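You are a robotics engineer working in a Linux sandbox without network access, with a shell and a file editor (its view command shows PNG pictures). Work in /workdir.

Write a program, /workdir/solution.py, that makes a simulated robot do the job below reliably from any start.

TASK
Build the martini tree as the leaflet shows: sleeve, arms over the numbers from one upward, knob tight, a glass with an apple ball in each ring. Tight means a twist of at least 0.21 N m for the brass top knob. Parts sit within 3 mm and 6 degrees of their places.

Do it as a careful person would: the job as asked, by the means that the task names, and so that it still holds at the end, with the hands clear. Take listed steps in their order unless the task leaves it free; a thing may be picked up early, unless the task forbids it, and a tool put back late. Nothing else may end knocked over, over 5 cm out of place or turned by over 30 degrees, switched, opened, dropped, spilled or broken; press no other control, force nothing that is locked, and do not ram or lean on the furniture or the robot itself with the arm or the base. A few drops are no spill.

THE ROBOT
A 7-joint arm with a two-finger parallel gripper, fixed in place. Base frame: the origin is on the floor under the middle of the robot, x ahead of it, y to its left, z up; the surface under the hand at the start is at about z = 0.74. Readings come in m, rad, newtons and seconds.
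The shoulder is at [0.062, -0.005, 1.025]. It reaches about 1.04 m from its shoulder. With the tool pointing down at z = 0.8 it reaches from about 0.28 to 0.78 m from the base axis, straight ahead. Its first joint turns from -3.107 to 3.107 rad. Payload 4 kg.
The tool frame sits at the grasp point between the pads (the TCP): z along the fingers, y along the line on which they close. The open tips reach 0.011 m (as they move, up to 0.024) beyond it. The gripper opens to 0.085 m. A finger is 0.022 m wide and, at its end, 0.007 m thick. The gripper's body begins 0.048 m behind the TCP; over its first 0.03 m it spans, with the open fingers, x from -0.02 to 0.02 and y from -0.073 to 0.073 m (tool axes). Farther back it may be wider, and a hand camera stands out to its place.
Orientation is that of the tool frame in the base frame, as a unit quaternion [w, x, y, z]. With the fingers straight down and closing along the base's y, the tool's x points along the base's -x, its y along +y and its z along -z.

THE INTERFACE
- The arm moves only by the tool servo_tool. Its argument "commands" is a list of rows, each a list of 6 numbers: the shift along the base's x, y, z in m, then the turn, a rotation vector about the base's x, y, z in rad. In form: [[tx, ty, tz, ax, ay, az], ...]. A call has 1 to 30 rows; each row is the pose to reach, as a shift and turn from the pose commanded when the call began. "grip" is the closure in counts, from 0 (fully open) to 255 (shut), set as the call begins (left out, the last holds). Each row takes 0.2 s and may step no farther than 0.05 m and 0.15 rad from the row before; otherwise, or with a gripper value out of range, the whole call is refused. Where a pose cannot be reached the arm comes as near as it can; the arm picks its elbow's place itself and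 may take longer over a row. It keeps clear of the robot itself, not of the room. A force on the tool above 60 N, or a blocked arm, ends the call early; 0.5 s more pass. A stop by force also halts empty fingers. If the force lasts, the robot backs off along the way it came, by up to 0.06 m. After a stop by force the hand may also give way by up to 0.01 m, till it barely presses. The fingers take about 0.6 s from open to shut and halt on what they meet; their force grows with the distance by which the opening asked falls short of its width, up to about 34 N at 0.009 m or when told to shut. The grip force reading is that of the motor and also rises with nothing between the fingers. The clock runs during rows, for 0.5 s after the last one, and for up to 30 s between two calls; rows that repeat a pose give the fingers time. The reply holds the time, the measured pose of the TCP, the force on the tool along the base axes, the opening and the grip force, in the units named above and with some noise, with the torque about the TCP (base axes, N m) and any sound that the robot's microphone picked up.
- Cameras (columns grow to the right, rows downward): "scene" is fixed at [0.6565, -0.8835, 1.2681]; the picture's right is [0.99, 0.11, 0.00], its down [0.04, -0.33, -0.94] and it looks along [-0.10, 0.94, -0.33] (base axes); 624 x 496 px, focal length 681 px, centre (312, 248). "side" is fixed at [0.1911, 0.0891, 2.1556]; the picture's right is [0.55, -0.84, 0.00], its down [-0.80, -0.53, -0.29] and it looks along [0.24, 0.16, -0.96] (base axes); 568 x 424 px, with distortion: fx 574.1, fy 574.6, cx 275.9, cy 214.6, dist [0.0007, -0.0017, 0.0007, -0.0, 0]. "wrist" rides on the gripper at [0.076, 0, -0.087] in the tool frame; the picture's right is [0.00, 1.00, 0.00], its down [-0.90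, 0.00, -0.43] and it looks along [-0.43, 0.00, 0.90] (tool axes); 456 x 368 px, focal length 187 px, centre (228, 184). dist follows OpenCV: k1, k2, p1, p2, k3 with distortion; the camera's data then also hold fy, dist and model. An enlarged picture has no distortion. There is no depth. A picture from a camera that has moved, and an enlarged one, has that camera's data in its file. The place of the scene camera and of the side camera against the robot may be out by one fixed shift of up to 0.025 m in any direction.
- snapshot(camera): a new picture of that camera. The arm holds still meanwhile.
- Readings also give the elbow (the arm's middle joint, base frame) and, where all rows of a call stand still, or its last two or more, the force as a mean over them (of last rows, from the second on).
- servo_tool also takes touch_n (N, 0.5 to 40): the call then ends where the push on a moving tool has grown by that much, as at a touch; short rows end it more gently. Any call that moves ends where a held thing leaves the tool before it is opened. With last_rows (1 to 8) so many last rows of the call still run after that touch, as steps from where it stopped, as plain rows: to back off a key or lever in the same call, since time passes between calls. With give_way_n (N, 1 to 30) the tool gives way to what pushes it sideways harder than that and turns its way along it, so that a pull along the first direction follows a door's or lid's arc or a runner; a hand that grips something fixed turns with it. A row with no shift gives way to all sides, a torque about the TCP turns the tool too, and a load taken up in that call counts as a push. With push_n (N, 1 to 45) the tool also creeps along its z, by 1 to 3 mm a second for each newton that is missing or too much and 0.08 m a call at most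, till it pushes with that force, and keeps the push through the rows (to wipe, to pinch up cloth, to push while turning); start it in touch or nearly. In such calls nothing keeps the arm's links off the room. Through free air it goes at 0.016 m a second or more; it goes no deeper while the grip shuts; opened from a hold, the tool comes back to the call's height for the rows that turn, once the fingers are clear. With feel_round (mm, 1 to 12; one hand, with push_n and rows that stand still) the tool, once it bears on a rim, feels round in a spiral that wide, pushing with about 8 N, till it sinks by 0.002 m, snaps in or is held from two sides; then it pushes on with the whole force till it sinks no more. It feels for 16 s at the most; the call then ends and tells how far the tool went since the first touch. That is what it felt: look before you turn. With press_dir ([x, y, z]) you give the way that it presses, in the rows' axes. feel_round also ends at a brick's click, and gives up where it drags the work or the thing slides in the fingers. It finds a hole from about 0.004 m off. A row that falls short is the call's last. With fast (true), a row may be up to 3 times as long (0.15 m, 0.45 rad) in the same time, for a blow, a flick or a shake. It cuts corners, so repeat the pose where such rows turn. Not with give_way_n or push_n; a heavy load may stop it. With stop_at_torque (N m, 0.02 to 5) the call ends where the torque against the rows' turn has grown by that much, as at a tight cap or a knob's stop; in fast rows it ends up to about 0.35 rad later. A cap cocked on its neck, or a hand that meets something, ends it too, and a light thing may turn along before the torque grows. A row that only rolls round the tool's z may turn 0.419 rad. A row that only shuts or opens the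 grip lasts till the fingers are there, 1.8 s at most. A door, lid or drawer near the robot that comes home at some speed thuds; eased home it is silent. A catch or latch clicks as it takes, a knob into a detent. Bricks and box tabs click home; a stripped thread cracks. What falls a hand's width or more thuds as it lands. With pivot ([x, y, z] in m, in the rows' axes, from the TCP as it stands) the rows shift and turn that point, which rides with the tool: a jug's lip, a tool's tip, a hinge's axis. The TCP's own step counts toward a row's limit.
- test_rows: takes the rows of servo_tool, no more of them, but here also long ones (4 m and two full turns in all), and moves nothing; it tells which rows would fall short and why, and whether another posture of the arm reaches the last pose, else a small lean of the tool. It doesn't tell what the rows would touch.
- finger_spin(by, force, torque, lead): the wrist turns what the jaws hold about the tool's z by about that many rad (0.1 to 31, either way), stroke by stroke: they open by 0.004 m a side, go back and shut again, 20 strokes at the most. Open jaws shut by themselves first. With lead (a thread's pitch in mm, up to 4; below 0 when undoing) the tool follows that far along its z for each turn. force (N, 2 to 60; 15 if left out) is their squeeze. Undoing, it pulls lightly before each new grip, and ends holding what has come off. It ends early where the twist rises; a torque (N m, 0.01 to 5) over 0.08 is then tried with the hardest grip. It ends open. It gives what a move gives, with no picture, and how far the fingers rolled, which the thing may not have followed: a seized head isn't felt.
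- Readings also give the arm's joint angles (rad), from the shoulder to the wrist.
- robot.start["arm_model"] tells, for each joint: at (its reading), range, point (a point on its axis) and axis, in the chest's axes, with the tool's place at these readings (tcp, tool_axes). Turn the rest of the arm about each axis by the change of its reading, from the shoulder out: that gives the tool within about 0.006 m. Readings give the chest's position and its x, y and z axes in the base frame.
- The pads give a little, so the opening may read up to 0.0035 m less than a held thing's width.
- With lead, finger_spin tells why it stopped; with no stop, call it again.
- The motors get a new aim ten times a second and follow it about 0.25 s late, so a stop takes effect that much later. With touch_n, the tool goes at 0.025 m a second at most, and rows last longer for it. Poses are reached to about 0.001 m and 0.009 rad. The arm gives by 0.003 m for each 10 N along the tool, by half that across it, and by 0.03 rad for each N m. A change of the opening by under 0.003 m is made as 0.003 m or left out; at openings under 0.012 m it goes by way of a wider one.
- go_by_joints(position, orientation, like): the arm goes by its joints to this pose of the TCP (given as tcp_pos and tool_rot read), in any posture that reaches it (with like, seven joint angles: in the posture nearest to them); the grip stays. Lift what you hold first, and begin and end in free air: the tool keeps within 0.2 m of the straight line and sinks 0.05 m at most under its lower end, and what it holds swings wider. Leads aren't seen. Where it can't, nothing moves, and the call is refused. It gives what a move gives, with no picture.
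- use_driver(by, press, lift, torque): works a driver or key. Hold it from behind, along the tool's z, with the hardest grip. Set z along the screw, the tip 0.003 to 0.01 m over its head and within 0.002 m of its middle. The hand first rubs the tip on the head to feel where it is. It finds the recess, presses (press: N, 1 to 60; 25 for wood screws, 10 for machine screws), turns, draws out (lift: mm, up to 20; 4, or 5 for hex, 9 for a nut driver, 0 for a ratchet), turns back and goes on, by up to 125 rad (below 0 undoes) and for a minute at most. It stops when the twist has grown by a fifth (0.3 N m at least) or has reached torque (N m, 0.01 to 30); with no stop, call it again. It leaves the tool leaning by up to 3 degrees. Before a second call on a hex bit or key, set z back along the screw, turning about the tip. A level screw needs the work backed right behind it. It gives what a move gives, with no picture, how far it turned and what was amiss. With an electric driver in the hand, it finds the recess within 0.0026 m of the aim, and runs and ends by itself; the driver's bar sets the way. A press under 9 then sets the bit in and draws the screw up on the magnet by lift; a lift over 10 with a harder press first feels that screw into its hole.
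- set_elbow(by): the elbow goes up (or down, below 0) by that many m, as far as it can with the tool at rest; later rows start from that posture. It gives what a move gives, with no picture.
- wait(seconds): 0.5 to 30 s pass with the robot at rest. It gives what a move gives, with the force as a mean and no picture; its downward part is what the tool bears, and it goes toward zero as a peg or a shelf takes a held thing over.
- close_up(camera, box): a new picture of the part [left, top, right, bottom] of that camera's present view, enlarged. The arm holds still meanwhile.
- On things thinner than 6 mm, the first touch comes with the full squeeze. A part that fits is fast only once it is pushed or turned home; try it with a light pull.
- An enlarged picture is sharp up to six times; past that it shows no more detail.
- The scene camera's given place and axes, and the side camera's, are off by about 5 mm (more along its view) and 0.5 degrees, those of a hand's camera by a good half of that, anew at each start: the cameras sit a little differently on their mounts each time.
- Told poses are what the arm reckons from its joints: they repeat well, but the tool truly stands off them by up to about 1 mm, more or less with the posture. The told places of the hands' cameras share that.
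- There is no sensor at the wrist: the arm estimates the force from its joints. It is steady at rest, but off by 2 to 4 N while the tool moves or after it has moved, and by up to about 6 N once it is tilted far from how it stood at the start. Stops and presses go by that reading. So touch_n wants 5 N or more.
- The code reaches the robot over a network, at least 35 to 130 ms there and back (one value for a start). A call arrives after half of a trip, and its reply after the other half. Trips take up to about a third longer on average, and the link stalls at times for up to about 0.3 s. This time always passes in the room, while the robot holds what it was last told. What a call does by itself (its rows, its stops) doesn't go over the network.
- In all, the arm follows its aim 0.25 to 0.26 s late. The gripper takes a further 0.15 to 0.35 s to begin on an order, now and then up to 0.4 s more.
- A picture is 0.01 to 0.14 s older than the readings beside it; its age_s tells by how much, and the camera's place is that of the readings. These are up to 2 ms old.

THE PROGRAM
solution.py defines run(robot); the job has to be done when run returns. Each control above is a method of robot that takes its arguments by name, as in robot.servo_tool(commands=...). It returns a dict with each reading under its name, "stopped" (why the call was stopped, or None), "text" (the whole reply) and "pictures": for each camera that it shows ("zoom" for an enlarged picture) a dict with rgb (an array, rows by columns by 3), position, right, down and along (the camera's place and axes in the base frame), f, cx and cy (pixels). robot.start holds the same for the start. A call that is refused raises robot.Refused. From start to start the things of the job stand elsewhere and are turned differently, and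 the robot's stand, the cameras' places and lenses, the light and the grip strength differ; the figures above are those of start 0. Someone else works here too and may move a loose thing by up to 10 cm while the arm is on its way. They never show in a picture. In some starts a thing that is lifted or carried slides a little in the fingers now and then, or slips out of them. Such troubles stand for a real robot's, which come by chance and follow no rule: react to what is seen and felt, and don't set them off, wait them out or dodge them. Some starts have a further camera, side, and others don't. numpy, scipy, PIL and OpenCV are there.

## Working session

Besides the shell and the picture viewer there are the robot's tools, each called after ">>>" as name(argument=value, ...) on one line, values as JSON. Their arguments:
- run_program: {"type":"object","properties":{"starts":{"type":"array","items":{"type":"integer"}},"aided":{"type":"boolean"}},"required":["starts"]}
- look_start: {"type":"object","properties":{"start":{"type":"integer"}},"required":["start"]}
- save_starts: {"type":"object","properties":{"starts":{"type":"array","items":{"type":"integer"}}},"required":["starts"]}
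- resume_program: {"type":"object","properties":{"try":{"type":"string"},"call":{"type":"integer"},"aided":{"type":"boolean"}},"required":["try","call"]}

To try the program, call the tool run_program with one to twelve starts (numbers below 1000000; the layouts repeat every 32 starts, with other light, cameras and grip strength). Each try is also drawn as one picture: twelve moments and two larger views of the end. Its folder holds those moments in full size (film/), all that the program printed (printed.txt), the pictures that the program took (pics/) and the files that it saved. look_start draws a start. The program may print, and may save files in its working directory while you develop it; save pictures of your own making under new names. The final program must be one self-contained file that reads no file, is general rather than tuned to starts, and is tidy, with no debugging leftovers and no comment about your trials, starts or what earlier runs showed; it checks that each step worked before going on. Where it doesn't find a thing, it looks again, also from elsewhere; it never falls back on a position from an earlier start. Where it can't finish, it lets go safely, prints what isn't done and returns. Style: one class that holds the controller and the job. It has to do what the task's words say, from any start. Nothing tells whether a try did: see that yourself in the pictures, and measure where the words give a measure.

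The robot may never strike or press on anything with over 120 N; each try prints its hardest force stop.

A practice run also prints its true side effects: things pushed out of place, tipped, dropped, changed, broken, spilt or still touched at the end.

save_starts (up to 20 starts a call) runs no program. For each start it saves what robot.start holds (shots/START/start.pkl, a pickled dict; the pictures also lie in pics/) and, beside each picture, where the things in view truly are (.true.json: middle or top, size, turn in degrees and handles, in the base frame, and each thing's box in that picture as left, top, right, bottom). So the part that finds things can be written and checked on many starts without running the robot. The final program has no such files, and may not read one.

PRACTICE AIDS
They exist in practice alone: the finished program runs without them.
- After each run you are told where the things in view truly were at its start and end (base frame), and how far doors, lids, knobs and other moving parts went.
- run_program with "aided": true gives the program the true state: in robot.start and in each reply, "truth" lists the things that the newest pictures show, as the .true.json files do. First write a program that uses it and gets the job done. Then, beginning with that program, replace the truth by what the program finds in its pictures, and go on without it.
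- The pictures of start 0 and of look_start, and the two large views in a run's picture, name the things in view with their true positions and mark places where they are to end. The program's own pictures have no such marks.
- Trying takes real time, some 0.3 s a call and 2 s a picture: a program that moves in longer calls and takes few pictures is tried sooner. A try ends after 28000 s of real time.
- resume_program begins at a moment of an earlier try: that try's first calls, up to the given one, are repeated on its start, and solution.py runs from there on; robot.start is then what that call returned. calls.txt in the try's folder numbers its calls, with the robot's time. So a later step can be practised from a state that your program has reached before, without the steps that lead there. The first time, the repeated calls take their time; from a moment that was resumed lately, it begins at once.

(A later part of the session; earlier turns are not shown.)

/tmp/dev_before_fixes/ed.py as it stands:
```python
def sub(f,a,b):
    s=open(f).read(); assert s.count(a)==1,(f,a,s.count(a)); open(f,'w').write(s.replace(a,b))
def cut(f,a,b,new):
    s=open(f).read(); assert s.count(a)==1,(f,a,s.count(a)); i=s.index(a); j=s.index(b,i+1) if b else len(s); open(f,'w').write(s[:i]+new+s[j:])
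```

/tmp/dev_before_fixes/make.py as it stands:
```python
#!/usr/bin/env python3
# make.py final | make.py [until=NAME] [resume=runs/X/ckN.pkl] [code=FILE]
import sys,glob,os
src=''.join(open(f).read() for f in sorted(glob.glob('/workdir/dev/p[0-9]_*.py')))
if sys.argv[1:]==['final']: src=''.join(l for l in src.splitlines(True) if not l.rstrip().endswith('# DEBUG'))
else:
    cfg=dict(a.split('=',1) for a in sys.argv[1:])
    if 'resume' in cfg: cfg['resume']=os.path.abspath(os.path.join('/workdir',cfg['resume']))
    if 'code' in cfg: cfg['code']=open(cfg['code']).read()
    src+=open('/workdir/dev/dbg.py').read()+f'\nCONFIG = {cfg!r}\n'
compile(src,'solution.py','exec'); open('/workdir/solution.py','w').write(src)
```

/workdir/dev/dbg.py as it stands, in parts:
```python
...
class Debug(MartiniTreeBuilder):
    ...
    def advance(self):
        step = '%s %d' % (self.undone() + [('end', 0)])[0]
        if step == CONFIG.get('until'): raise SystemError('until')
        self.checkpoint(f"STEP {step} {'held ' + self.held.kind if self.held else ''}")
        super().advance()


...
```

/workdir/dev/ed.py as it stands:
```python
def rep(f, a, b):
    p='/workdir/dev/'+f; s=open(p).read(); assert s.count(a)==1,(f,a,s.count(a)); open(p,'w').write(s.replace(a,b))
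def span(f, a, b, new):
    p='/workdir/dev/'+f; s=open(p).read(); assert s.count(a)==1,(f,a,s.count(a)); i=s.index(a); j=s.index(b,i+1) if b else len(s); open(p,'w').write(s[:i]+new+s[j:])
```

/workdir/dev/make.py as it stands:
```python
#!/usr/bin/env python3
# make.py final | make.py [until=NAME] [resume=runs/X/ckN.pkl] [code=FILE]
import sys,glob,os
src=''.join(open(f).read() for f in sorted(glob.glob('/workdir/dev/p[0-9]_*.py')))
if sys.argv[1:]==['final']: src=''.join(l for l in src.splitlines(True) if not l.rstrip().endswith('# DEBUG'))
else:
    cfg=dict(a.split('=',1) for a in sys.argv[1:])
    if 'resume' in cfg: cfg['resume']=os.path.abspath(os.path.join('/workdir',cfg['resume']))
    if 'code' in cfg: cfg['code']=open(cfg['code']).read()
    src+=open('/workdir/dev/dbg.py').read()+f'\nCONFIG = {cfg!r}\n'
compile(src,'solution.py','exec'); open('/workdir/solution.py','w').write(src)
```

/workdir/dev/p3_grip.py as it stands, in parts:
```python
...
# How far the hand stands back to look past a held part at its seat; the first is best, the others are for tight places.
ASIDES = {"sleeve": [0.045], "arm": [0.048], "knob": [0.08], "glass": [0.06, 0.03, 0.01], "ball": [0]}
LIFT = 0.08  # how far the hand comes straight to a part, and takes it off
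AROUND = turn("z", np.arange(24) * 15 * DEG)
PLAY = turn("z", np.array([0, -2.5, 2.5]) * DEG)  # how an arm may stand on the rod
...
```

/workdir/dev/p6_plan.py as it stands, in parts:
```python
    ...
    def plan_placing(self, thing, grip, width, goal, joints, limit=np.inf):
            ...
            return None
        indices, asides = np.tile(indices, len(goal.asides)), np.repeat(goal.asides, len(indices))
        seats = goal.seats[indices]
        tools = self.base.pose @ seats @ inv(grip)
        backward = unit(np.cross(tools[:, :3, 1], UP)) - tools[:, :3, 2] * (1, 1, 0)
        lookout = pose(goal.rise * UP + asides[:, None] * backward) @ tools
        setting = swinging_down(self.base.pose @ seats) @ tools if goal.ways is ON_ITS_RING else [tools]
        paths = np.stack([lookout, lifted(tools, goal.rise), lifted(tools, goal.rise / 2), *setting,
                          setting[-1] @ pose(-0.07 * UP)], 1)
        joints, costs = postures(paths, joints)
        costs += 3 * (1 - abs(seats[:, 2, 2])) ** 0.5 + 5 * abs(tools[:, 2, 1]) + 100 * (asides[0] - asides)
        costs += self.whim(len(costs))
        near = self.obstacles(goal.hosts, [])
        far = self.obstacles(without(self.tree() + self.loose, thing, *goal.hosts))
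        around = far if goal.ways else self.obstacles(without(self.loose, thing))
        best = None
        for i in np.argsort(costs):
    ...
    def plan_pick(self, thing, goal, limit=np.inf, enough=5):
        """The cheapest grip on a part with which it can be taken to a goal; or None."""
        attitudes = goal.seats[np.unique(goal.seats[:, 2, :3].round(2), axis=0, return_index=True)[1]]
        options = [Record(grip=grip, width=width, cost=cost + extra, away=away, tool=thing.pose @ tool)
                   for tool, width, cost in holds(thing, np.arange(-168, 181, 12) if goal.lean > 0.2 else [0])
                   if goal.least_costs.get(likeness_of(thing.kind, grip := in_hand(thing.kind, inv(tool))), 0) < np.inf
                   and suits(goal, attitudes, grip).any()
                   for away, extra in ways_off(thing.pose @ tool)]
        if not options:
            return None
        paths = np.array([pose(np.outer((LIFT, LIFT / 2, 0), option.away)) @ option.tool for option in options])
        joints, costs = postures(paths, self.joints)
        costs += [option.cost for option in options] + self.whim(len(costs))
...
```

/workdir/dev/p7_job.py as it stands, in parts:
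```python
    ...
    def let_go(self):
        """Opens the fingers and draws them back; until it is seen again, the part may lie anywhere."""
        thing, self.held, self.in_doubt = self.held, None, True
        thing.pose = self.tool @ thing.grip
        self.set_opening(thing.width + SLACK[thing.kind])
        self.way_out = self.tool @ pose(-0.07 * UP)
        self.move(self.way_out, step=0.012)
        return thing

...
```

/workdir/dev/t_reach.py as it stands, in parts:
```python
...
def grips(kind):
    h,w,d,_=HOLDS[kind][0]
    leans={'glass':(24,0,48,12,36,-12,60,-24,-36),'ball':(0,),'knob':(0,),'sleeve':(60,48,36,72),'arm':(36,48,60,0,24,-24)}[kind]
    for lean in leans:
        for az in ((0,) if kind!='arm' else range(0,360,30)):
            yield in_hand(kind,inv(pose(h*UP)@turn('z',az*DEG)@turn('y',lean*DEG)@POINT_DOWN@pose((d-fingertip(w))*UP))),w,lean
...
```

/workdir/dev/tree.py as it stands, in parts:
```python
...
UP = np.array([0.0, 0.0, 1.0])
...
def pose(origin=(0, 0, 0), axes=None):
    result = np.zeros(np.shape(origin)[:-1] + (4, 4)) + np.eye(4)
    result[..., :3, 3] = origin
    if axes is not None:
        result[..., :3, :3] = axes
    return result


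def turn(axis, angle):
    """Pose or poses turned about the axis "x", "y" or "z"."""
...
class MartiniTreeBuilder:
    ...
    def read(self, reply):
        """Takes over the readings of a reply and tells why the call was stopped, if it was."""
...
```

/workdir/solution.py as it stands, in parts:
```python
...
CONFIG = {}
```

```bash
cd /workdir; export OMP_NUM_THREADS=1; cat > /tmp/e19.py <<'EOF'
exec(open('/workdir/dev/ed.py').read())
rep('p3_grip.py','"glass": [0.06, 0.03, 0.01]','"glass": [0.06, 0.03, 0]')
rep('p3_grip.py','''AROUND = turn(''','''RETREAT = {"sleeve": 0.07, "arm": 0.07, "knob": 0.04, "glass": 0.07, "ball": 0.07}  # from a part that was let go
AROUND = turn(''')
rep('p6_plan.py','setting[-1] @ pose(-0.07 * UP)], 1)','setting[-1] @ pose(-RETREAT[thing.kind] * UP)], 1)')
rep('p7_job.py','self.way_out = self.tool @ pose(-0.07 * UP)','self.way_out = self.tool @ pose(-RETREAT[thing.kind] * UP)')
rep('p6_plan.py','np.arange(-168, 181, 12) if','[6, *range(-168, 181, 12)] if')
EOF
python /tmp/e19.py; python dev/make.py; sed -i "s/'glass':(24,0,48,/'glass':(24,0,6,48,/" dev/t_reach.py;  (python dev/t_reach.py 0.09 041_start{88,91,64} > /tmp/a1.txt & python dev/t_reach.py 0.09 041_start{83,77,95} > /tmp/a2.txt; wait); cat /tmp/a1.txt /tmp/a2.txt
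```

```text
041_start88 r 0.57 0  15
041_start91 r 0.63 0  13
041_start64 r 0.63 0  15
041_start83 r 0.63 3 knob0(r0.70 ring0.70 az196) glass0(r0.70 ring0.78 az347) ball0(r0.70 ring0.78 az347) 14
041_start77 r 0.55 0  12
041_start95 r 0.60 0  14
```

```bash
cd /workdir; export OMP_NUM_THREADS=1; python - <<'EOF'
exec(open('/workdir/dev/ed.py').read())
rep('dbg.py',"        if step == CONFIG.get('until'): raise SystemError('until')\n","        if step == CONFIG.get('until'): raise SystemError('until')\n        if time.process_time() > 2000: raise SystemError('too much cpu')\n")
EOF
python dev/make.py final; awk 'length>120' solution.py; cp solution.py dev/final_1.py; python dev/make.py; rm -rf runs/0[0-2]*_start* runs/03[0-8]_start*; du -sh runs
```

```text
855M	runs
```

>>> run_program(starts=[120,33,35,38,40,42,43,44,47,50])

```text
start 120: the program ran to its end; ended at 1236 s after 782 calls; force stops 0; side effects: none; picture: runs/042_start120/film.png
truly, at the start (base frame, m): martini tree base middle [0.21, 0.532, 0.858], turned 151.0 degrees; long brass sleeve middle [0.101, 0.646, 0.754], turned 47.0 degrees; brass tree arm middle [-0.121, 0.644, 0.762], turned 136.0 degrees; tasting glass middle [0.436, 0.423, 0.79], turned -48.0 degrees; apple ball middle [0.366, 0.287, 0.759], turned -130.0 degrees; brass tree arm middle [-0.078, 0.689, 0.762], turned 136.0 degrees; tasting glass middle [0.372, 0.367, 0.79], turned -48.0 degrees; apple ball middle [0.31, 0.25, 0.759], turned 5.0 degrees; brass tree arm middle [-0.035, 0.733, 0.762], turned 136.0 degrees; tasting glass middle [0.268, 0.4, 0.763], turned 32.0 degrees; apple ball middle [0.334, 0.157, 0.759], turned 79.0 degrees; brass tree arm middle [0.008, 0.778, 0.762], turned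 136.0 degrees; tasting glass middle [0.58, 0.415, 0.782], turned -20.0 degrees; apple ball middle [0.397, 0.215, 0.759], turned 43.0 degrees; brass tree arm middle [0.092, 0.847, 0.762], turned 19.0 degrees; tasting glass middle [0.432, 0.3, 0.79], turned -48.0 degrees
truly, at the end (base frame, m): martini tree base middle [0.21, 0.532, 0.858], turned 151.0 degrees; long brass sleeve middle [0.209, 0.532, 0.789], turned -155.0 degrees; brass tree arm middle [0.256, 0.524, 0.95], turned -11.0 degrees; tasting glass middle [0.25, 0.606, 0.801], turned -19.0 degrees; apple ball middle [0.132, 0.496, 0.88], turned -68.0 degrees; brass tree arm middle [0.215, 0.485, 0.922], turned -83.0 degrees; tasting glass middle [0.22, 0.448, 0.885], turned -25.0 degrees; apple ball middle [0.22, 0.448, 0.908], turned 44.0 degrees; brass tree arm middle [0.166, 0.512, 0.894], turned -155.0 degrees; tasting glass middle [0.292, 0.517, 0.913], turned 114.0 degrees; apple ball middle [0.293, 0.517, 0.936], turned 126.0 degrees; brass tree arm middle [0.177, 0.567, 0.866], turned 133.0 degrees; tasting glass middle [0.152, 0.594, 0.828], turned -62.0 degrees; apple ball middle [0.25, 0.607, 0.824], turned 74.0 degrees; brass tree arm middle [0.232, 0.574, 0.838], turned 61.0 degrees; tasting glass middle [0.133, 0.496, 0.857], turned -3.0 degrees
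The martini tree is built.
real 1287 cpu 130 calls 781

start 33: the program ran to its end; ended at 1465 s after 897 calls; force stops 0; side effects: none; picture: runs/042_start33/film.png
truly, at the start (base frame, m): martini tree base middle [0.476, -0.147, 0.858], turned 37.0 degrees; long brass sleeve middle [0.43, 0.059, 0.783], turned 36.0 degrees; brass tree arm middle [0.331, 0.174, 0.762], turned 82.0 degrees; tasting glass middle [0.565, -0.335, 0.79], turned -86.0 degrees; apple ball middle [0.297, -0.286, 0.751], turned -137.0 degrees; brass tree arm middle [0.392, 0.165, 0.762], turned 82.0 degrees; tasting glass middle [0.48, -0.342, 0.79], turned -86.0 degrees; apple ball middle [0.34, -0.476, 0.759], turned 134.0 degrees; brass tree arm middle [0.453, 0.156, 0.762], turned 82.0 degrees; tasting glass middle [0.395, -0.348, 0.79], turned -86.0 degrees; apple ball middle [0.478, -0.509, 0.751], turned 66.0 degrees; brass tree arm middle [0.515, 0.147, 0.762], turned 82.0 degrees; tasting glass middle [0.67, -0.431, 0.782], turned 17.0 degrees; apple ball middle [0.31, -0.418, 0.759], turned 102.0 degrees; brass tree arm middle [0.643, 0.171, 0.759], turned 127.0 degrees; tasting glass middle [0.487, -0.431, 0.79], turned -86.0 degrees
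truly, at the end (base frame, m): martini tree base middle [0.476, -0.147, 0.858], turned 37.0 degrees; long brass sleeve middle [0.476, -0.148, 0.789], turned 163.0 degrees; brass tree arm middle [0.505, -0.185, 0.838], turned -53.0 degrees; tasting glass middle [0.528, -0.215, 0.801], turned 123.0 degrees; apple ball middle [0.474, -0.062, 0.88], turned -100.0 degrees; brass tree arm middle [0.431, -0.134, 0.922], turned 164.0 degrees; tasting glass middle [0.473, -0.062, 0.857], turned -63.0 degrees; apple ball middle [0.556, -0.119, 0.852], turned 179.0 degrees; brass tree arm middle [0.475, -0.1, 0.894], turned 91.0 degrees; tasting glass middle [0.556, -0.119, 0.829], turned -18.0 degrees; apple ball middle [0.528, -0.215, 0.824], turned 84.0 degrees; brass tree arm middle [0.521, -0.131, 0.866], turned 19.0 degrees; tasting glass middle [0.429, -0.217, 0.913], turned 144.0 degrees; apple ball middle [0.429, -0.217, 0.936], turned 132.0 degrees; brass tree arm middle [0.45, -0.186, 0.95], turned -125.0 degrees; tasting glass middle [0.395, -0.124, 0.885], turned -78.0 degrees
Trying again: stopped in row 7: the held thing left the tool.
Trying again: the held thing left the tool.
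The martini tree is built.
real 1442 cpu 174 calls 896

start 35: the program ran to its end; ended at 1258 s after 707 calls; force stops 0; side effects: none; picture: runs/042_start35/film.png
truly, at the start (base frame, m): martini tree base middle [0.492, 0.282, 0.858], turned -90.0 degrees; long brass sleeve middle [0.323, 0.409, 0.783], turned 16.0 degrees; brass tree arm middle [0.107, 0.416, 0.762], turned 112.0 degrees; tasting glass middle [0.809, 0.213, 0.782], turned -19.0 degrees; apple ball middle [0.498, 0.023, 0.759], turned -46.0 degrees; brass tree arm middle [0.188, 0.443, 0.762], turned 131.0 degrees; tasting glass middle [0.652, 0.27, 0.763], turned 3.0 degrees; apple ball middle [0.607, 0.01, 0.759], turned 179.0 degrees; brass tree arm middle [0.235, 0.484, 0.762], turned 131.0 degrees; tasting glass middle [0.557, 0.067, 0.79], turned -46.0 degrees; apple ball middle [0.57, -0.016, 0.759], turned 180.0 degrees; brass tree arm middle [0.282, 0.524, 0.762], turned 131.0 degrees; tasting glass middle [0.742, 0.122, 0.79], turned -46.0 degrees; apple ball middle [0.591, -0.086, 0.759], turned 50.0 degrees; brass tree arm middle [0.337, 0.687, 0.754], turned -171.0 degrees; tasting glass middle [0.681, 0.062, 0.79], turned -46.0 degrees
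truly, at the end (base frame, m): martini tree base middle [0.492, 0.282, 0.858], turned -90.0 degrees; long brass sleeve middle [0.492, 0.282, 0.789], turned 36.0 degrees; brass tree arm middle [0.478, 0.237, 0.866], turned -108.0 degrees; tasting glass middle [0.56, 0.333, 0.885], turned 11.0 degrees; apple ball middle [0.56, 0.333, 0.908], turned -21.0 degrees; brass tree arm middle [0.53, 0.31, 0.922], turned 37.0 degrees; tasting glass middle [0.465, 0.363, 0.912], turned -57.0 degrees; apple ball middle [0.561, 0.233, 0.88], turned -161.0 degrees; brass tree arm middle [0.531, 0.254, 0.894], turned -36.0 degrees; tasting glass middle [0.408, 0.282, 0.801], turned 28.0 degrees; apple ball middle [0.571, -0.016, 0.759], turned -180.0 degrees; brass tree arm middle [0.445, 0.282, 0.838], turned 180.0 degrees; tasting glass middle [0.561, 0.233, 0.857], turned 2.0 degrees; apple ball middle [0.466, 0.201, 0.851], turned 42.0 degrees; brass tree arm middle [0.477, 0.327, 0.95], turned 108.0 degrees; tasting glass middle [0.466, 0.201, 0.828], turned 177.0 degrees
The martini tree is built.
real 1291 cpu 123 calls 702

start 38: the program ran to its end; ended at 1277 s after 784 calls; force stops 0; side effects: none; picture: runs/042_start38/film.png
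truly, at the start (base frame, m): martini tree base middle [0.429, 0.356, 0.858], turned 47.0 degrees; long brass sleeve middle [0.292, 0.435, 0.783], turned -126.0 degrees; brass tree arm middle [0.111, 0.378, 0.761], turned 119.0 degrees; tasting glass middle [0.646, 0.235, 0.79], turned -48.0 degrees; apple ball middle [0.446, 0.098, 0.759], turned -131.0 degrees; brass tree arm middle [0.173, 0.453, 0.762], turned 137.0 degrees; tasting glass middle [0.583, 0.178, 0.79], turned -48.0 degrees; apple ball middle [0.489, 0.07, 0.759], turned -5.0 degrees; brass tree arm middle [0.216, 0.499, 0.762], turned 137.0 degrees; tasting glass middle [0.52, 0.121, 0.79], turned -48.0 degrees; apple ball middle [0.513, 0.029, 0.759], turned 108.0 degrees; brass tree arm middle [0.258, 0.544, 0.762], turned 137.0 degrees; tasting glass middle [0.807, 0.208, 0.763], turned -60.0 degrees; apple ball middle [0.565, -0.001, 0.759], turned 49.0 degrees; brass tree arm middle [0.314, 0.625, 0.761], turned 167.0 degrees; tasting glass middle [0.644, 0.111, 0.79], turned -48.0 degrees
truly, at the end (base frame, m): martini tree base middle [0.429, 0.356, 0.858], turned 47.0 degrees; long brass sleeve middle [0.429, 0.356, 0.789], turned -115.0 degrees; brass tree arm middle [0.47, 0.379, 0.866], turned 29.0 degrees; tasting glass middle [0.413, 0.439, 0.857], turned -42.0 degrees; apple ball middle [0.393, 0.28, 0.935], turned -81.0 degrees; brass tree arm middle [0.42, 0.403, 0.894], turned 100.0 degrees; tasting glass middle [0.503, 0.397, 0.829], turned -38.0 degrees; apple ball middle [0.413, 0.439, 0.88], turned 37.0 degrees; brass tree arm middle [0.382, 0.362, 0.922], turned 173.0 degrees; tasting glass middle [0.344, 0.366, 0.885], turned 20.0 degrees; apple ball middle [0.344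, 0.366, 0.908], turned 149.0 degrees; brass tree arm middle [0.463, 0.324, 0.838], turned -43.0 degrees; tasting glass middle [0.393, 0.28, 0.912], turned -10.0 degrees; apple ball middle [0.503, 0.397, 0.852], turned 68.0 degrees; brass tree arm middle [0.409, 0.313, 0.95], turned -115.0 degrees; tasting glass middle [0.49, 0.298, 0.801], turned 113.0 degrees
Trying again: stopped in row 7: the held thing left the tool.
The martini tree is built.
real 1310 cpu 129 calls 782

start 40: the program ran to its end; ended at 1178 s after 681 calls; force stops 0; side effects: none; picture: runs/042_start40/film.png
truly, at the start (base frame, m): martini tree base middle [0.493, 0.303, 0.858], turned 12.0 degrees; long brass sleeve middle [0.384, 0.464, 0.783], turned -47.0 degrees; brass tree arm middle [0.179, 0.414, 0.762], turned 133.0 degrees; tasting glass middle [0.844, 0.277, 0.782], turned 2.0 degrees; apple ball middle [0.509, 0.068, 0.759], turned -47.0 degrees; brass tree arm middle [0.224, 0.456, 0.762], turned 133.0 degrees; tasting glass middle [0.663, 0.226, 0.79], turned 179.0 degrees; apple ball middle [0.564, 0.022, 0.759], turned -46.0 degrees; brass tree arm middle [0.27, 0.498, 0.762], turned 133.0 degrees; tasting glass middle [0.586, 0.105, 0.79], turned -46.0 degrees; apple ball middle [0.602, -0.017, 0.759], turned -46.0 degrees; brass tree arm middle [0.315, 0.54, 0.762], turned 133.0 degrees; tasting glass middle [0.771, 0.158, 0.79], turned -46.0 degrees; apple ball middle [0.627, 0.017, 0.759], turned -154.0 degrees; brass tree arm middle [0.448, 0.708, 0.754], turned 33.0 degrees; tasting glass middle [0.709, 0.099, 0.79], turned -46.0 degrees
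truly, at the end (base frame, m): martini tree base middle [0.493, 0.303, 0.858], turned 12.0 degrees; long brass sleeve middle [0.493, 0.303, 0.789], turned -78.0 degrees; brass tree arm middle [0.452, 0.279, 0.95], turned -151.0 degrees; tasting glass middle [0.419, 0.261, 0.913], turned 64.0 degrees; apple ball middle [0.419, 0.261, 0.936], turned -22.0 degrees; brass tree arm middle [0.512, 0.346, 0.894], turned 65.0 degrees; tasting glass middle [0.43, 0.36, 0.885], turned -154.0 degrees; apple ball middle [0.51, 0.22, 0.824], turned -96.0 degrees; brass tree arm middle [0.458, 0.335, 0.922], turned 137.0 degrees; tasting glass middle [0.528, 0.379, 0.857], turned 133.0 degrees; apple ball middle [0.577, 0.293, 0.852], turned -32.0 degrees; brass tree arm middle [0.502, 0.256, 0.838], turned -78.0 degrees; tasting glass middle [0.51, 0.22, 0.801], turned 98.0 degrees; apple ball middle [0.528, 0.379, 0.88], turned -119.0 degrees; brass tree arm middle [0.54, 0.297, 0.866], turned -7.0 degrees; tasting glass middle [0.577, 0.293, 0.829], turned -42.0 degrees
The martini tree is built.
real 1253 cpu 117 calls 679

start 42: the program ran to its end; ended at 1237 s after 730 calls; force stops 0; side effects: none; picture: runs/042_start42/film.png
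truly, at the start (base frame, m): martini tree base middle [0.533, 0.361, 0.858], turned 33.0 degrees; long brass sleeve middle [0.372, 0.513, 0.783], turned 73.0 degrees; brass tree arm middle [0.132, 0.463, 0.762], turned 131.0 degrees; tasting glass middle [0.705, 0.235, 0.79], turned -54.0 degrees; apple ball middle [0.642, -0.007, 0.751], turned 84.0 degrees; brass tree arm middle [0.179, 0.503, 0.762], turned 131.0 degrees; tasting glass middle [0.636, 0.185, 0.79], turned -54.0 degrees; apple ball middle [0.516, 0.048, 0.759], turned 48.0 degrees; brass tree arm middle [0.226, 0.543, 0.762], turned 131.0 degrees; tasting glass middle [0.567, 0.135, 0.79], turned -54.0 degrees; apple ball middle [0.625, 0.1, 0.759], turned -36.0 degrees; brass tree arm middle [0.273, 0.584, 0.762], turned 131.0 degrees; tasting glass middle [0.793, 0.279, 0.782], turned -22.0 degrees; apple ball middle [0.651, 0.065, 0.759], turned 97.0 degrees; brass tree arm middle [0.32, 0.624, 0.762], turned 131.0 degrees; tasting glass middle [0.689, 0.113, 0.79], turned -54.0 degrees
truly, at the end (base frame, m): martini tree base middle [0.533, 0.361, 0.858], turned 32.0 degrees; long brass sleeve middle [0.533, 0.361, 0.789], turned 86.0 degrees; brass tree arm middle [0.579, 0.373, 0.866], turned 14.0 degrees; tasting glass middle [0.615, 0.382, 0.829], turned -54.0 degrees; apple ball middle [0.455, 0.392, 0.907], turned 150.0 degrees; brass tree arm middle [0.503, 0.325, 0.95], turned -130.0 degrees; tasting glass middle [0.538, 0.446, 0.857], turned -152.0 degrees; apple ball middle [0.578, 0.289, 0.824], turned 38.0 degrees; brass tree arm middle [0.489, 0.379, 0.922], turned 158.0 degrees; tasting glass middle [0.456, 0.391, 0.885], turned -5.0 degrees; apple ball middle [0.615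, 0.382, 0.852], turned -14.0 degrees; brass tree arm middle [0.536, 0.409, 0.894], turned 86.0 degrees; tasting glass middle [0.479, 0.296, 0.912], turned 95.0 degrees; apple ball middle [0.538, 0.446, 0.88], turned 135.0 degrees; brass tree arm middle [0.558, 0.321, 0.838], turned -58.0 degrees; tasting glass middle [0.578, 0.289, 0.801], turned 127.0 degrees
Trying again: the glass does not go in.
The martini tree is built.
real 1319 cpu 139 calls 728

start 43: the program ran to its end; ended at 1257 s after 776 calls; force stops 0; side effects: none; picture: runs/042_start43/film.png
truly, at the start (base frame, m): martini tree base middle [0.57, 0.343, 0.858], turned -11.0 degrees; long brass sleeve middle [0.447, 0.496, 0.783], turned -45.0 degrees; brass tree arm middle [0.244, 0.439, 0.762], turned 135.0 degrees; tasting glass middle [0.763, 0.238, 0.79], turned 150.0 degrees; apple ball middle [0.64, 0.051, 0.759], turned -131.0 degrees; brass tree arm middle [0.288, 0.483, 0.762], turned 135.0 degrees; tasting glass middle [0.654, 0.197, 0.79], turned -46.0 degrees; apple ball middle [0.604, 0.072, 0.759], turned 19.0 degrees; brass tree arm middle [0.332, 0.527, 0.762], turned 135.0 degrees; tasting glass middle [0.593, 0.137, 0.79], turned -46.0 degrees; apple ball middle [0.598, 0.038, 0.759], turned 38.0 degrees; brass tree arm middle [0.376, 0.57, 0.762], turned 135.0 degrees; tasting glass middle [0.839, 0.141, 0.782], turned -18.0 degrees; apple ball middle [0.704, 0.021, 0.751], turned -43.0 degrees; brass tree arm middle [0.446, 0.682, 0.759], turned 66.0 degrees; tasting glass middle [0.717, 0.132, 0.79], turned -46.0 degrees
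truly, at the end (base frame, m): martini tree base middle [0.57, 0.343, 0.858], turned -11.0 degrees; long brass sleeve middle [0.57, 0.343, 0.789], turned -174.0 degrees; brass tree arm middle [0.561, 0.297, 0.838], turned -101.0 degrees; tasting glass middle [0.536, 0.421, 0.885], turned 141.0 degrees; apple ball middle [0.632, 0.401, 0.879], turned -96.0 degrees; brass tree arm middle [0.523, 0.338, 0.95], turned -174.0 degrees; tasting glass middle [0.632, 0.401, 0.856], turned -122.0 degrees; apple ball middle [0.486, 0.334, 0.936], turned 51.0 degrees; brass tree arm middle [0.612, 0.321, 0.866], turned -29.0 degrees; tasting glass middle [0.644, 0.302, 0.828], turned -44.0 degrees; apple ball middle [0.535, 0.421, 0.908], turned 55.0 degrees; brass tree arm middle [0.551, 0.387, 0.922], turned 114.0 degrees; tasting glass middle [0.486, 0.334, 0.913], turned -74.0 degrees; apple ball middle [0.553, 0.26, 0.823], turned -124.0 degrees; brass tree arm middle [0.605, 0.376, 0.894], turned 43.0 degrees; tasting glass middle [0.553, 0.26, 0.8], turned 94.0 degrees
Trying again: found no glass that can be gripped.
The martini tree is built.
real 1327 cpu 153 calls 774

start 44: the program ran to its end; ended at 1322 s after 778 calls; force stops 0; side effects: none; picture: runs/042_start44/film.png
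truly, at the start (base frame, m): martini tree base middle [0.427, 0.448, 0.858], turned -134.0 degrees; long brass sleeve middle [0.428, 0.558, 0.754], turned -125.0 degrees; brass tree arm middle [0.172, 0.376, 0.76], turned -56.0 degrees; tasting glass middle [0.633, 0.302, 0.79], turned -46.0 degrees; apple ball middle [0.453, 0.163, 0.759], turned 76.0 degrees; brass tree arm middle [0.131, 0.552, 0.762], turned 137.0 degrees; tasting glass middle [0.572, 0.244, 0.79], turned -46.0 degrees; apple ball middle [0.572, 0.077, 0.759], turned 35.0 degrees; brass tree arm middle [0.207, 0.578, 0.762], turned 135.0 degrees; tasting glass middle [0.51, 0.185, 0.79], turned -46.0 degrees; apple ball middle [0.508, 0.055, 0.759], turned -43.0 degrees; brass tree arm middle [0.211, 0.71, 0.762], turned 154.0 degrees; tasting glass middle [0.75, 0.15, 0.763], turned 44.0 degrees; apple ball middle [0.471, 0.127, 0.759], turned 58.0 degrees; brass tree arm middle [0.409, 0.7, 0.754], turned 53.0 degrees; tasting glass middle [0.625, 0.139, 0.79], turned -142.0 degrees
truly, at the end (base frame, m): martini tree base middle [0.427, 0.448, 0.858], turned -134.0 degrees; long brass sleeve middle [0.427, 0.448, 0.789], turned -7.0 degrees; brass tree arm middle [0.385, 0.425, 0.866], turned -152.0 degrees; tasting glass middle [0.511, 0.436, 0.885], turned -60.0 degrees; apple ball middle [0.463, 0.524, 0.936], turned 96.0 degrees; brass tree arm middle [0.436, 0.401, 0.894], turned -79.0 degrees; tasting glass middle [0.366, 0.506, 0.801], turned -81.0 degrees; apple ball middle [0.366, 0.506, 0.824], turned 97.0 degrees; brass tree arm middle [0.447, 0.49, 0.95], turned 64.0 degrees; tasting glass middle [0.353, 0.407, 0.829], turned -6.0 degrees; apple ball middle [0.511,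 0.436, 0.908], turned -17.0 degrees; brass tree arm middle [0.393, 0.48, 0.838], turned 136.0 degrees; tasting glass middle [0.463, 0.523, 0.913], turned 147.0 degrees; apple ball middle [0.353, 0.407, 0.852], turned 102.0 degrees; brass tree arm middle [0.474, 0.441, 0.922], turned -8.0 degrees; tasting glass middle [0.443, 0.364, 0.856], turned -34.0 degrees
The martini tree is built.
real 1370 cpu 160 calls 773

start 47: the program ran to its end; ended at 7200 s after 5082 calls; force stops 0; side effects: none; picture: runs/042_start47/film.png
truly, at the start (base frame, m): martini tree base middle [0.391, 0.468, 0.858], turned -126.0 degrees; long brass sleeve middle [0.251, 0.592, 0.783], turned 173.0 degrees; brass tree arm middle [0.056, 0.505, 0.762], turned 167.0 degrees; tasting glass middle [0.565, 0.39, 0.79], turned -40.0 degrees; apple ball middle [0.4, 0.211, 0.759], turned -40.0 degrees; brass tree arm middle [0.092, 0.605, 0.762], turned 135.0 degrees; tasting glass middle [0.51, 0.325, 0.79], turned -40.0 degrees; apple ball middle [0.459, 0.154, 0.759], turned 60.0 degrees; brass tree arm middle [0.136, 0.649, 0.762], turned 135.0 degrees; tasting glass middle [0.455, 0.26, 0.79], turned -40.0 degrees; apple ball middle [0.551, 0.116, 0.751], turned 69.0 degrees; brass tree arm middle [0.18, 0.693, 0.762], turned 135.0 degrees; tasting glass middle [0.724, 0.351, 0.782], turned 172.0 degrees; apple ball middle [0.496, 0.205, 0.762], turned -164.0 degrees; brass tree arm middle [0.312, 0.783, 0.754], turned 35.0 degrees; tasting glass middle [0.578, 0.267, 0.79], turned -40.0 degrees
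truly, at the end (base frame, m): martini tree base middle [0.391, 0.468, 0.858], turned -126.0 degrees; long brass sleeve middle [0.391, 0.468, 0.789], turned 145.0 degrees; brass tree arm middle [0.406, 0.423, 0.894], turned -72.0 degrees; tasting glass middle [0.565, 0.39, 0.79], turned -40.0 degrees; apple ball middle [0.4, 0.211, 0.759], turned -40.0 degrees; brass tree arm middle [0.295, 0.488, 0.752], turned 47.0 degrees; tasting glass middle [0.51, 0.325, 0.79], turned -40.0 degrees; apple ball middle [0.459, 0.154, 0.759], turned 60.0 degrees; brass tree arm middle [0.353, 0.44, 0.866], turned -143.0 degrees; tasting glass middle [0.455, 0.26, 0.79], turned -40.0 degrees; apple ball middle [0.551, 0.116, 0.751], turned 69.0 degrees; brass tree arm middle [0.438, 0.468, 0.921], turned 0.0 degrees; tasting glass middle [0.724, 0.351, 0.782], turned 172.0 degrees; apple ball middle [0.496, 0.205, 0.762], turned -164.0 degrees; brass tree arm middle [0.352, 0.495, 0.838], turned 145.0 degrees; tasting glass middle [0.578, 0.267, 0.79], turned -40.0 degrees
Trying again: the held thing left the tool.
Trying again: the held thing left the tool.
Trying again: found no arm that can be gripped.
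Trying again: found no arm that can be gripped.
Trying again: found no arm that can be gripped.
Trying again: found no arm that can be gripped.
Trying again: found no arm that can be gripped.
Trying again: found no arm that can be gripped.
Trying again: found no arm that can be gripped.
Trying again: found no arm that can be gripped.
Trying again: found no arm that can be gripped.
Trying again: found no arm that can be gripped.
Trying again: found no arm that can be gripped.
Trying again: found no arm that can be gripped.
Trying again: found no arm that can be gripped.
Trying again: found no arm that can be gripped.
Trying again: found no arm that can be gripped.
Trying again: found no arm that can be gripped.
Trying again: found no arm that can be gripped.
Trying again: found no arm that can be gripped.
Trying again: found no arm that can be gripped.
Trying again: found no arm that can be gripped.
Not done: arm 5, knob 1, glass 1, glass 2, glass 3, glass 4, glass 5, ball 1, ball 2, ball 3, ball 4, ball 5.
real 6206 cpu 1988 calls 5080

start 50: the program ran to its end; ended at 1530 s after 957 calls; force stops 0; side effects: none; picture: runs/042_start50/film.png
truly, at the start (base frame, m): martini tree base middle [0.453, 0.334, 0.858], turned 66.0 degrees; long brass sleeve middle [0.433, 0.556, 0.754], turned -86.0 degrees; brass tree arm middle [0.113, 0.427, 0.762], turned 134.0 degrees; tasting glass middle [0.669, 0.238, 0.79], turned -49.0 degrees; apple ball middle [0.524, 0.008, 0.759], turned 120.0 degrees; brass tree arm middle [0.158, 0.469, 0.762], turned 134.0 degrees; tasting glass middle [0.605, 0.183, 0.79], turned -49.0 degrees; apple ball middle [0.552, 0.045, 0.759], turned 159.0 degrees; brass tree arm middle [0.203, 0.512, 0.762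], turned 134.0 degrees; tasting glass middle [0.541, 0.127, 0.79], turned -49.0 degrees; apple ball middle [0.601, -0.048, 0.751], turned -136.0 degrees; brass tree arm middle [0.248, 0.555, 0.762], turned 134.0 degrees; tasting glass middle [0.819, 0.113, 0.763], turned -144.0 degrees; apple ball middle [0.609, 0.096, 0.759], turned 111.0 degrees; brass tree arm middle [0.333, 0.639, 0.76], turned -152.0 degrees; tasting glass middle [0.664, 0.115, 0.79], turned -49.0 degrees
truly, at the end (base frame, m): martini tree base middle [0.453, 0.334, 0.858], turned 66.0 degrees; long brass sleeve middle [0.453, 0.334, 0.789], turned 120.0 degrees; brass tree arm middle [0.448, 0.287, 0.95], turned -96.0 degrees; tasting glass middle [0.53, 0.299, 0.8], turned 21.0 degrees; apple ball middle [0.51, 0.397, 0.852], turned 156.0 degrees; brass tree arm middle [0.407, 0.324, 0.922], turned -168.0 degrees; tasting glass middle [0.37, 0.316, 0.884], turned -33.0 degrees; apple ball middle [0.53, 0.299, 0.823], turned 167.0 degrees; brass tree arm middle [0.429, 0.375, 0.894], turned 120.0 degrees; tasting glass middle [0.41, 0.408, 0.856], turned 15.0 degrees; apple ball middle [0.37, 0.316, 0.907], turned -72.0 degrees; brass tree arm middle [0.485, 0.369, 0.866], turned 48.0 degrees; tasting glass middle [0.445, 0.25, 0.912], turned -21.0 degrees; apple ball middle [0.41, 0.407, 0.879], turned 154.0 degrees; brass tree arm middle [0.496, 0.315, 0.838], turned -24.0 degrees; tasting glass middle [0.51, 0.397, 0.829], turned -14.0 degrees
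Trying again: stopped in row 8: the held thing left the tool.
Trying again: the held thing left the tool.
The martini tree is built.
real 1493 cpu 190 calls 952
```

```bash
cd /workdir; grep "MISHAP\|PICK\|STOCK\|SEE [0-9]* ball\|CHECKPOINT" runs/042_start35/log.txt | sed 's/  */ /g; s/ real.*//' | awk '$1>=520 || /STOCK/' | cut -c1-520
```

```text
 108 120.1 STOCK 17 a0.90[107. 415. 756.]<0 a0.90[188. 442. 756.]<0 a0.89[338. 685. 747.]<1 a0.87[235. 482. 755.]<0 a0.85[282. 522. 755.]<0 s0.87[324. 408. 782.]<0 g0.79[680. 61. 798.]<1 g0.76[557. 65. 797.]<1 g0.74[742. 120. 797.]<0 g0.57[809. 211. 789.]<0 g0.54[650. 276. 763.]<84 b0.85[647. -30. 757.]<1 b0.83[607. 8. 758.]<1 b0.82[591. -88. 758.]<4 b0.82[498. 21. 758.]<1 b0.72[570. -18. 758.]<3 k0.72[281. 249. 754.]<93
 527 995.9 CHECKPOINT ck527 STEP glass 4 held glass
 538 1014.8 CHECKPOINT ck538 STEP glass 4
 538 1014.8 PICK glass at [122.7 600.3 789.5] cost 0.3 lean -0 
 555 1034.1 CHECKPOINT ck555 STEP glass 4 held glass
 570 1056.3 CHECKPOINT ck570 STEP ball 0
 582 1078.4 SEE 129 ball 0.02 NOT THERE d[0. 0. 0.] r[0. 0. 0.] at[408.1 280.3 822.6] tilt 0.0
 582 1078.4 SEE 130 ball -0.01 NOT THERE d[0. 0. 0.] r[0. 0. 0.] at[466.6 199.7 849.5] tilt 0.0
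 582 1078.4 SEE 131 ball 0.27 NOT THERE d[0. 0. 0.] r[0. 0. 0.] at[561.8 230.8 878. ] tilt 0.0
 582 1078.4 SEE 132 ball 0.02 NOT THERE d[0. 0. 0.] r[0. 0. 0.] at[560.9 330.8 905.7] tilt 0.0
 582 1078.4 SEE 133 ball 0.43 d[-1. 2.1 0.1] r[0. 0. 0.] at[465.2 362.6 932.9] tilt 0.0
 582 1078.4 CHECKPOINT ck582 STEP ball 0
 582 1078.4 PICK ball at [647.6 -30.3 757.2] cost 0.7 lean -0 
 587 1094.4 SEE 134 ball 0.70 d[-0.5 0.4 -0. ] r[-0. 0. 0.] at[607.5 8.4 757.8] tilt 0.9
 587 1094.4 SEE 135 ball 0.74 d[ 0.4 0. -0. ] r[-0. -0. 0.] at[591. -87.8 758.2] tilt 3.9
 589 1094.4 SEE 136 ball 0.77 d[-0.5 0.2 -0.3] r[0. 0. 0.] at[647.2 -30. 757. ] tilt 1.1
 592 1098.2 SEE 137 ball 0.75 d[0.1 0.2 0.2] r[-0. -0. -0.] at[647.2 -29.8 757.2] tilt 1.1
 596 1103.8 SEE 138 ball(held) 0.72 d[-1.1 -1.4 0.4] r[-0. -0. -0.] at[645.9 -31. 836.6] tilt 1.4
 596 1103.8 CHECKPOINT ck596 STEP ball 0 held ball
 602 1120.9 SEE 139 ball(held) 0.55 d[ 1.8 -2.5 0.4] r[-0. -0. -0.] at[409.6 277.9 890.4] tilt 0.1
 607 1127.3 SEE 141 ball 0.71 d[0.4 0.2 0.2] r[-0. -0. -0.] at[408.9 280.5 822. ] tilt 0.0
 607 1127.3 CHECKPOINT ck607 STEP ball 1
 607 1127.3 PICK ball at [591. -87.8 758.2] cost 0.2 lean -0 
 614 1137.2 SEE 142 ball 0.76 d[ 0.4 -0.4 -0. ] r[-0. -0. -0.] at[607.8 8. 757.8] tilt 0.9
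 614 1137.2 SEE 143 ball 0.75 d[-0.1 -0.4 -0. ] r[0. 0. 0.] at[569.9 -17.9 758. ] tilt 3.2
 616 1137.2 SEE 144 ball 0.77 d[ 0.2 -0.3 -0.6] r[0. 0. 0.] at[591.3 -88.1 757.7] tilt 3.9
 619 1141.0 SEE 145 ball 0.76 d[ 0.1 0. -0.4] r[0. 0. 0.] at[591.4 -88.1 757.3] tilt 3.9
 623 1146.6 SEE 146 ball(held) 0.72 d[ 1.6 0.1 -0.2] r[-0. -0. 0.] at[592.9 -88. 835.7] tilt 3.8
 623 1146.6 CHECKPOINT ck623 STEP ball 1 held ball
 628 1153.2 SEE 147 ball(held) 0.71 d[0.3 0.6 0.2] r[-0. 0. -0.] at[466.9 200. 917.3] tilt 0.2
 633 1159.6 SEE 149 ball 0.74 d[ 0.3 -0.4 0.1] r[ 0. 0. -0.] at[467.2 199.1 848.5] tilt 0.0
 633 1159.6 CHECKPOINT ck633 STEP ball 2
 633 1159.6 PICK ball at [607.8 8. 757.8] cost 0.6 lean -0 
 641 1169.9 SEE 150 ball 0.71 d[-1.1 -0.3 -0. ] r[ 0. 0. -0.] at[497.9 21.3 758.3] tilt 0.6
 643 1169.9 SEE 151 ball 0.74 d[-0.5 -0.3 -0.4] r[-0. 0. -0.] at[607.3 7.7 757.4] tilt 0.9
 646 1173.5 SEE 152 ball 0.73 d[ 0.3 -0.1 -0.3] r[ 0. 0. -0.] at[607.6 7.6 757.1] tilt 0.9
 650 1178.9 SEE 153 ball(held) 0.71 d[ 1.6 -0.4 0.4] r[ 0. 0. -0.] at[608.6 6.8 837.6] tilt 1.1
 650 1178.9 CHECKPOINT ck650 STEP ball 2 held ball
 657 1187.4 SEE 154 ball(held) 0.74 d[-0.7 -0.3 -0.1] r[-0. -0. 0.] at[561.2 230.3 945.2] tilt 0.0
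 662 1193.7 SEE 156 ball 0.75 d[-0.1 -0.4 0.1] r[-0. -0. -0.] at[561.8 230.2 877.2] tilt 0.0
 662 1193.7 CHECKPOINT ck662 STEP ball 3
 662 1193.7 PICK ball at [497.9 21.3 758.3] cost 0.3 lean -0 
 669 1201.7 SEE 157 ball 0.75 d[-0.1 0.3 -0. ] r[-0. -0. 0.] at[569.8 -17.6 758. ] tilt 3.2
 671 1201.7 SEE 158 ball 0.73 d[ 0.3 -0. -0.1] r[-0. -0. 0.] at[498.2 21.3 758.2] tilt 0.6
 674 1205.3 SEE 159 ball 0.72 d[-0. -0.3 -0.5] r[ 0. -0. 0.] at[498.2 21. 757.7] tilt 0.6
 678 1211.0 SEE 160 ball(held) 0.71 d[ 1.8 -1.4 0.5] r[ 0. -0. -0.] at[500.4 19.3 838.6] tilt 0.9
 678 1211.0 CHECKPOINT ck678 STEP ball 3 held ball
 685 1219.8 SEE 161 ball(held) 0.71 d[-0.6 -0.3 -0. ] r[ 0. 0. -0.] at[560.3 330.4 973.2] tilt 0.3
 690 1226.0 SEE 163 ball 0.76 d[-0.1 -0.5 0.2] r[-0. 0. -0.] at[560.9 330.3 905.5] tilt 0.0
 690 1226.0 CHECKPOINT ck690 STEP end 0
 702 1246.2 SEE 175 ball 0.49 d[-0.4 0.9 -0.1] r[0. 0. 0.] at[464.9 363.5 932.8] tilt 0.0
 702 1246.2 SEE 176 ball 0.78 d[-1. -0.2 0.2] r[-0. 0. 0.] at[407.9 280.3 822.2] tilt 0.0
 702 1246.2 SEE 177 ball 0.71 d[-0.6 0.5 0.6] r[-0. 0. 0.] at[466.7 199.6 849.1] tilt 0.0
 702 1246.2 SEE 178 ball 0.79 d[-0. 0.3 0.9] r[ 0. -0. 0.] at[561.8 230.6 878.1] tilt 0.0
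 702 1246.2 SEE 179 ball 0.67 d[-0. 0.5 0.8] r[0. 0. 0.] at[560.9 330.8 906.3] tilt 0.0
```

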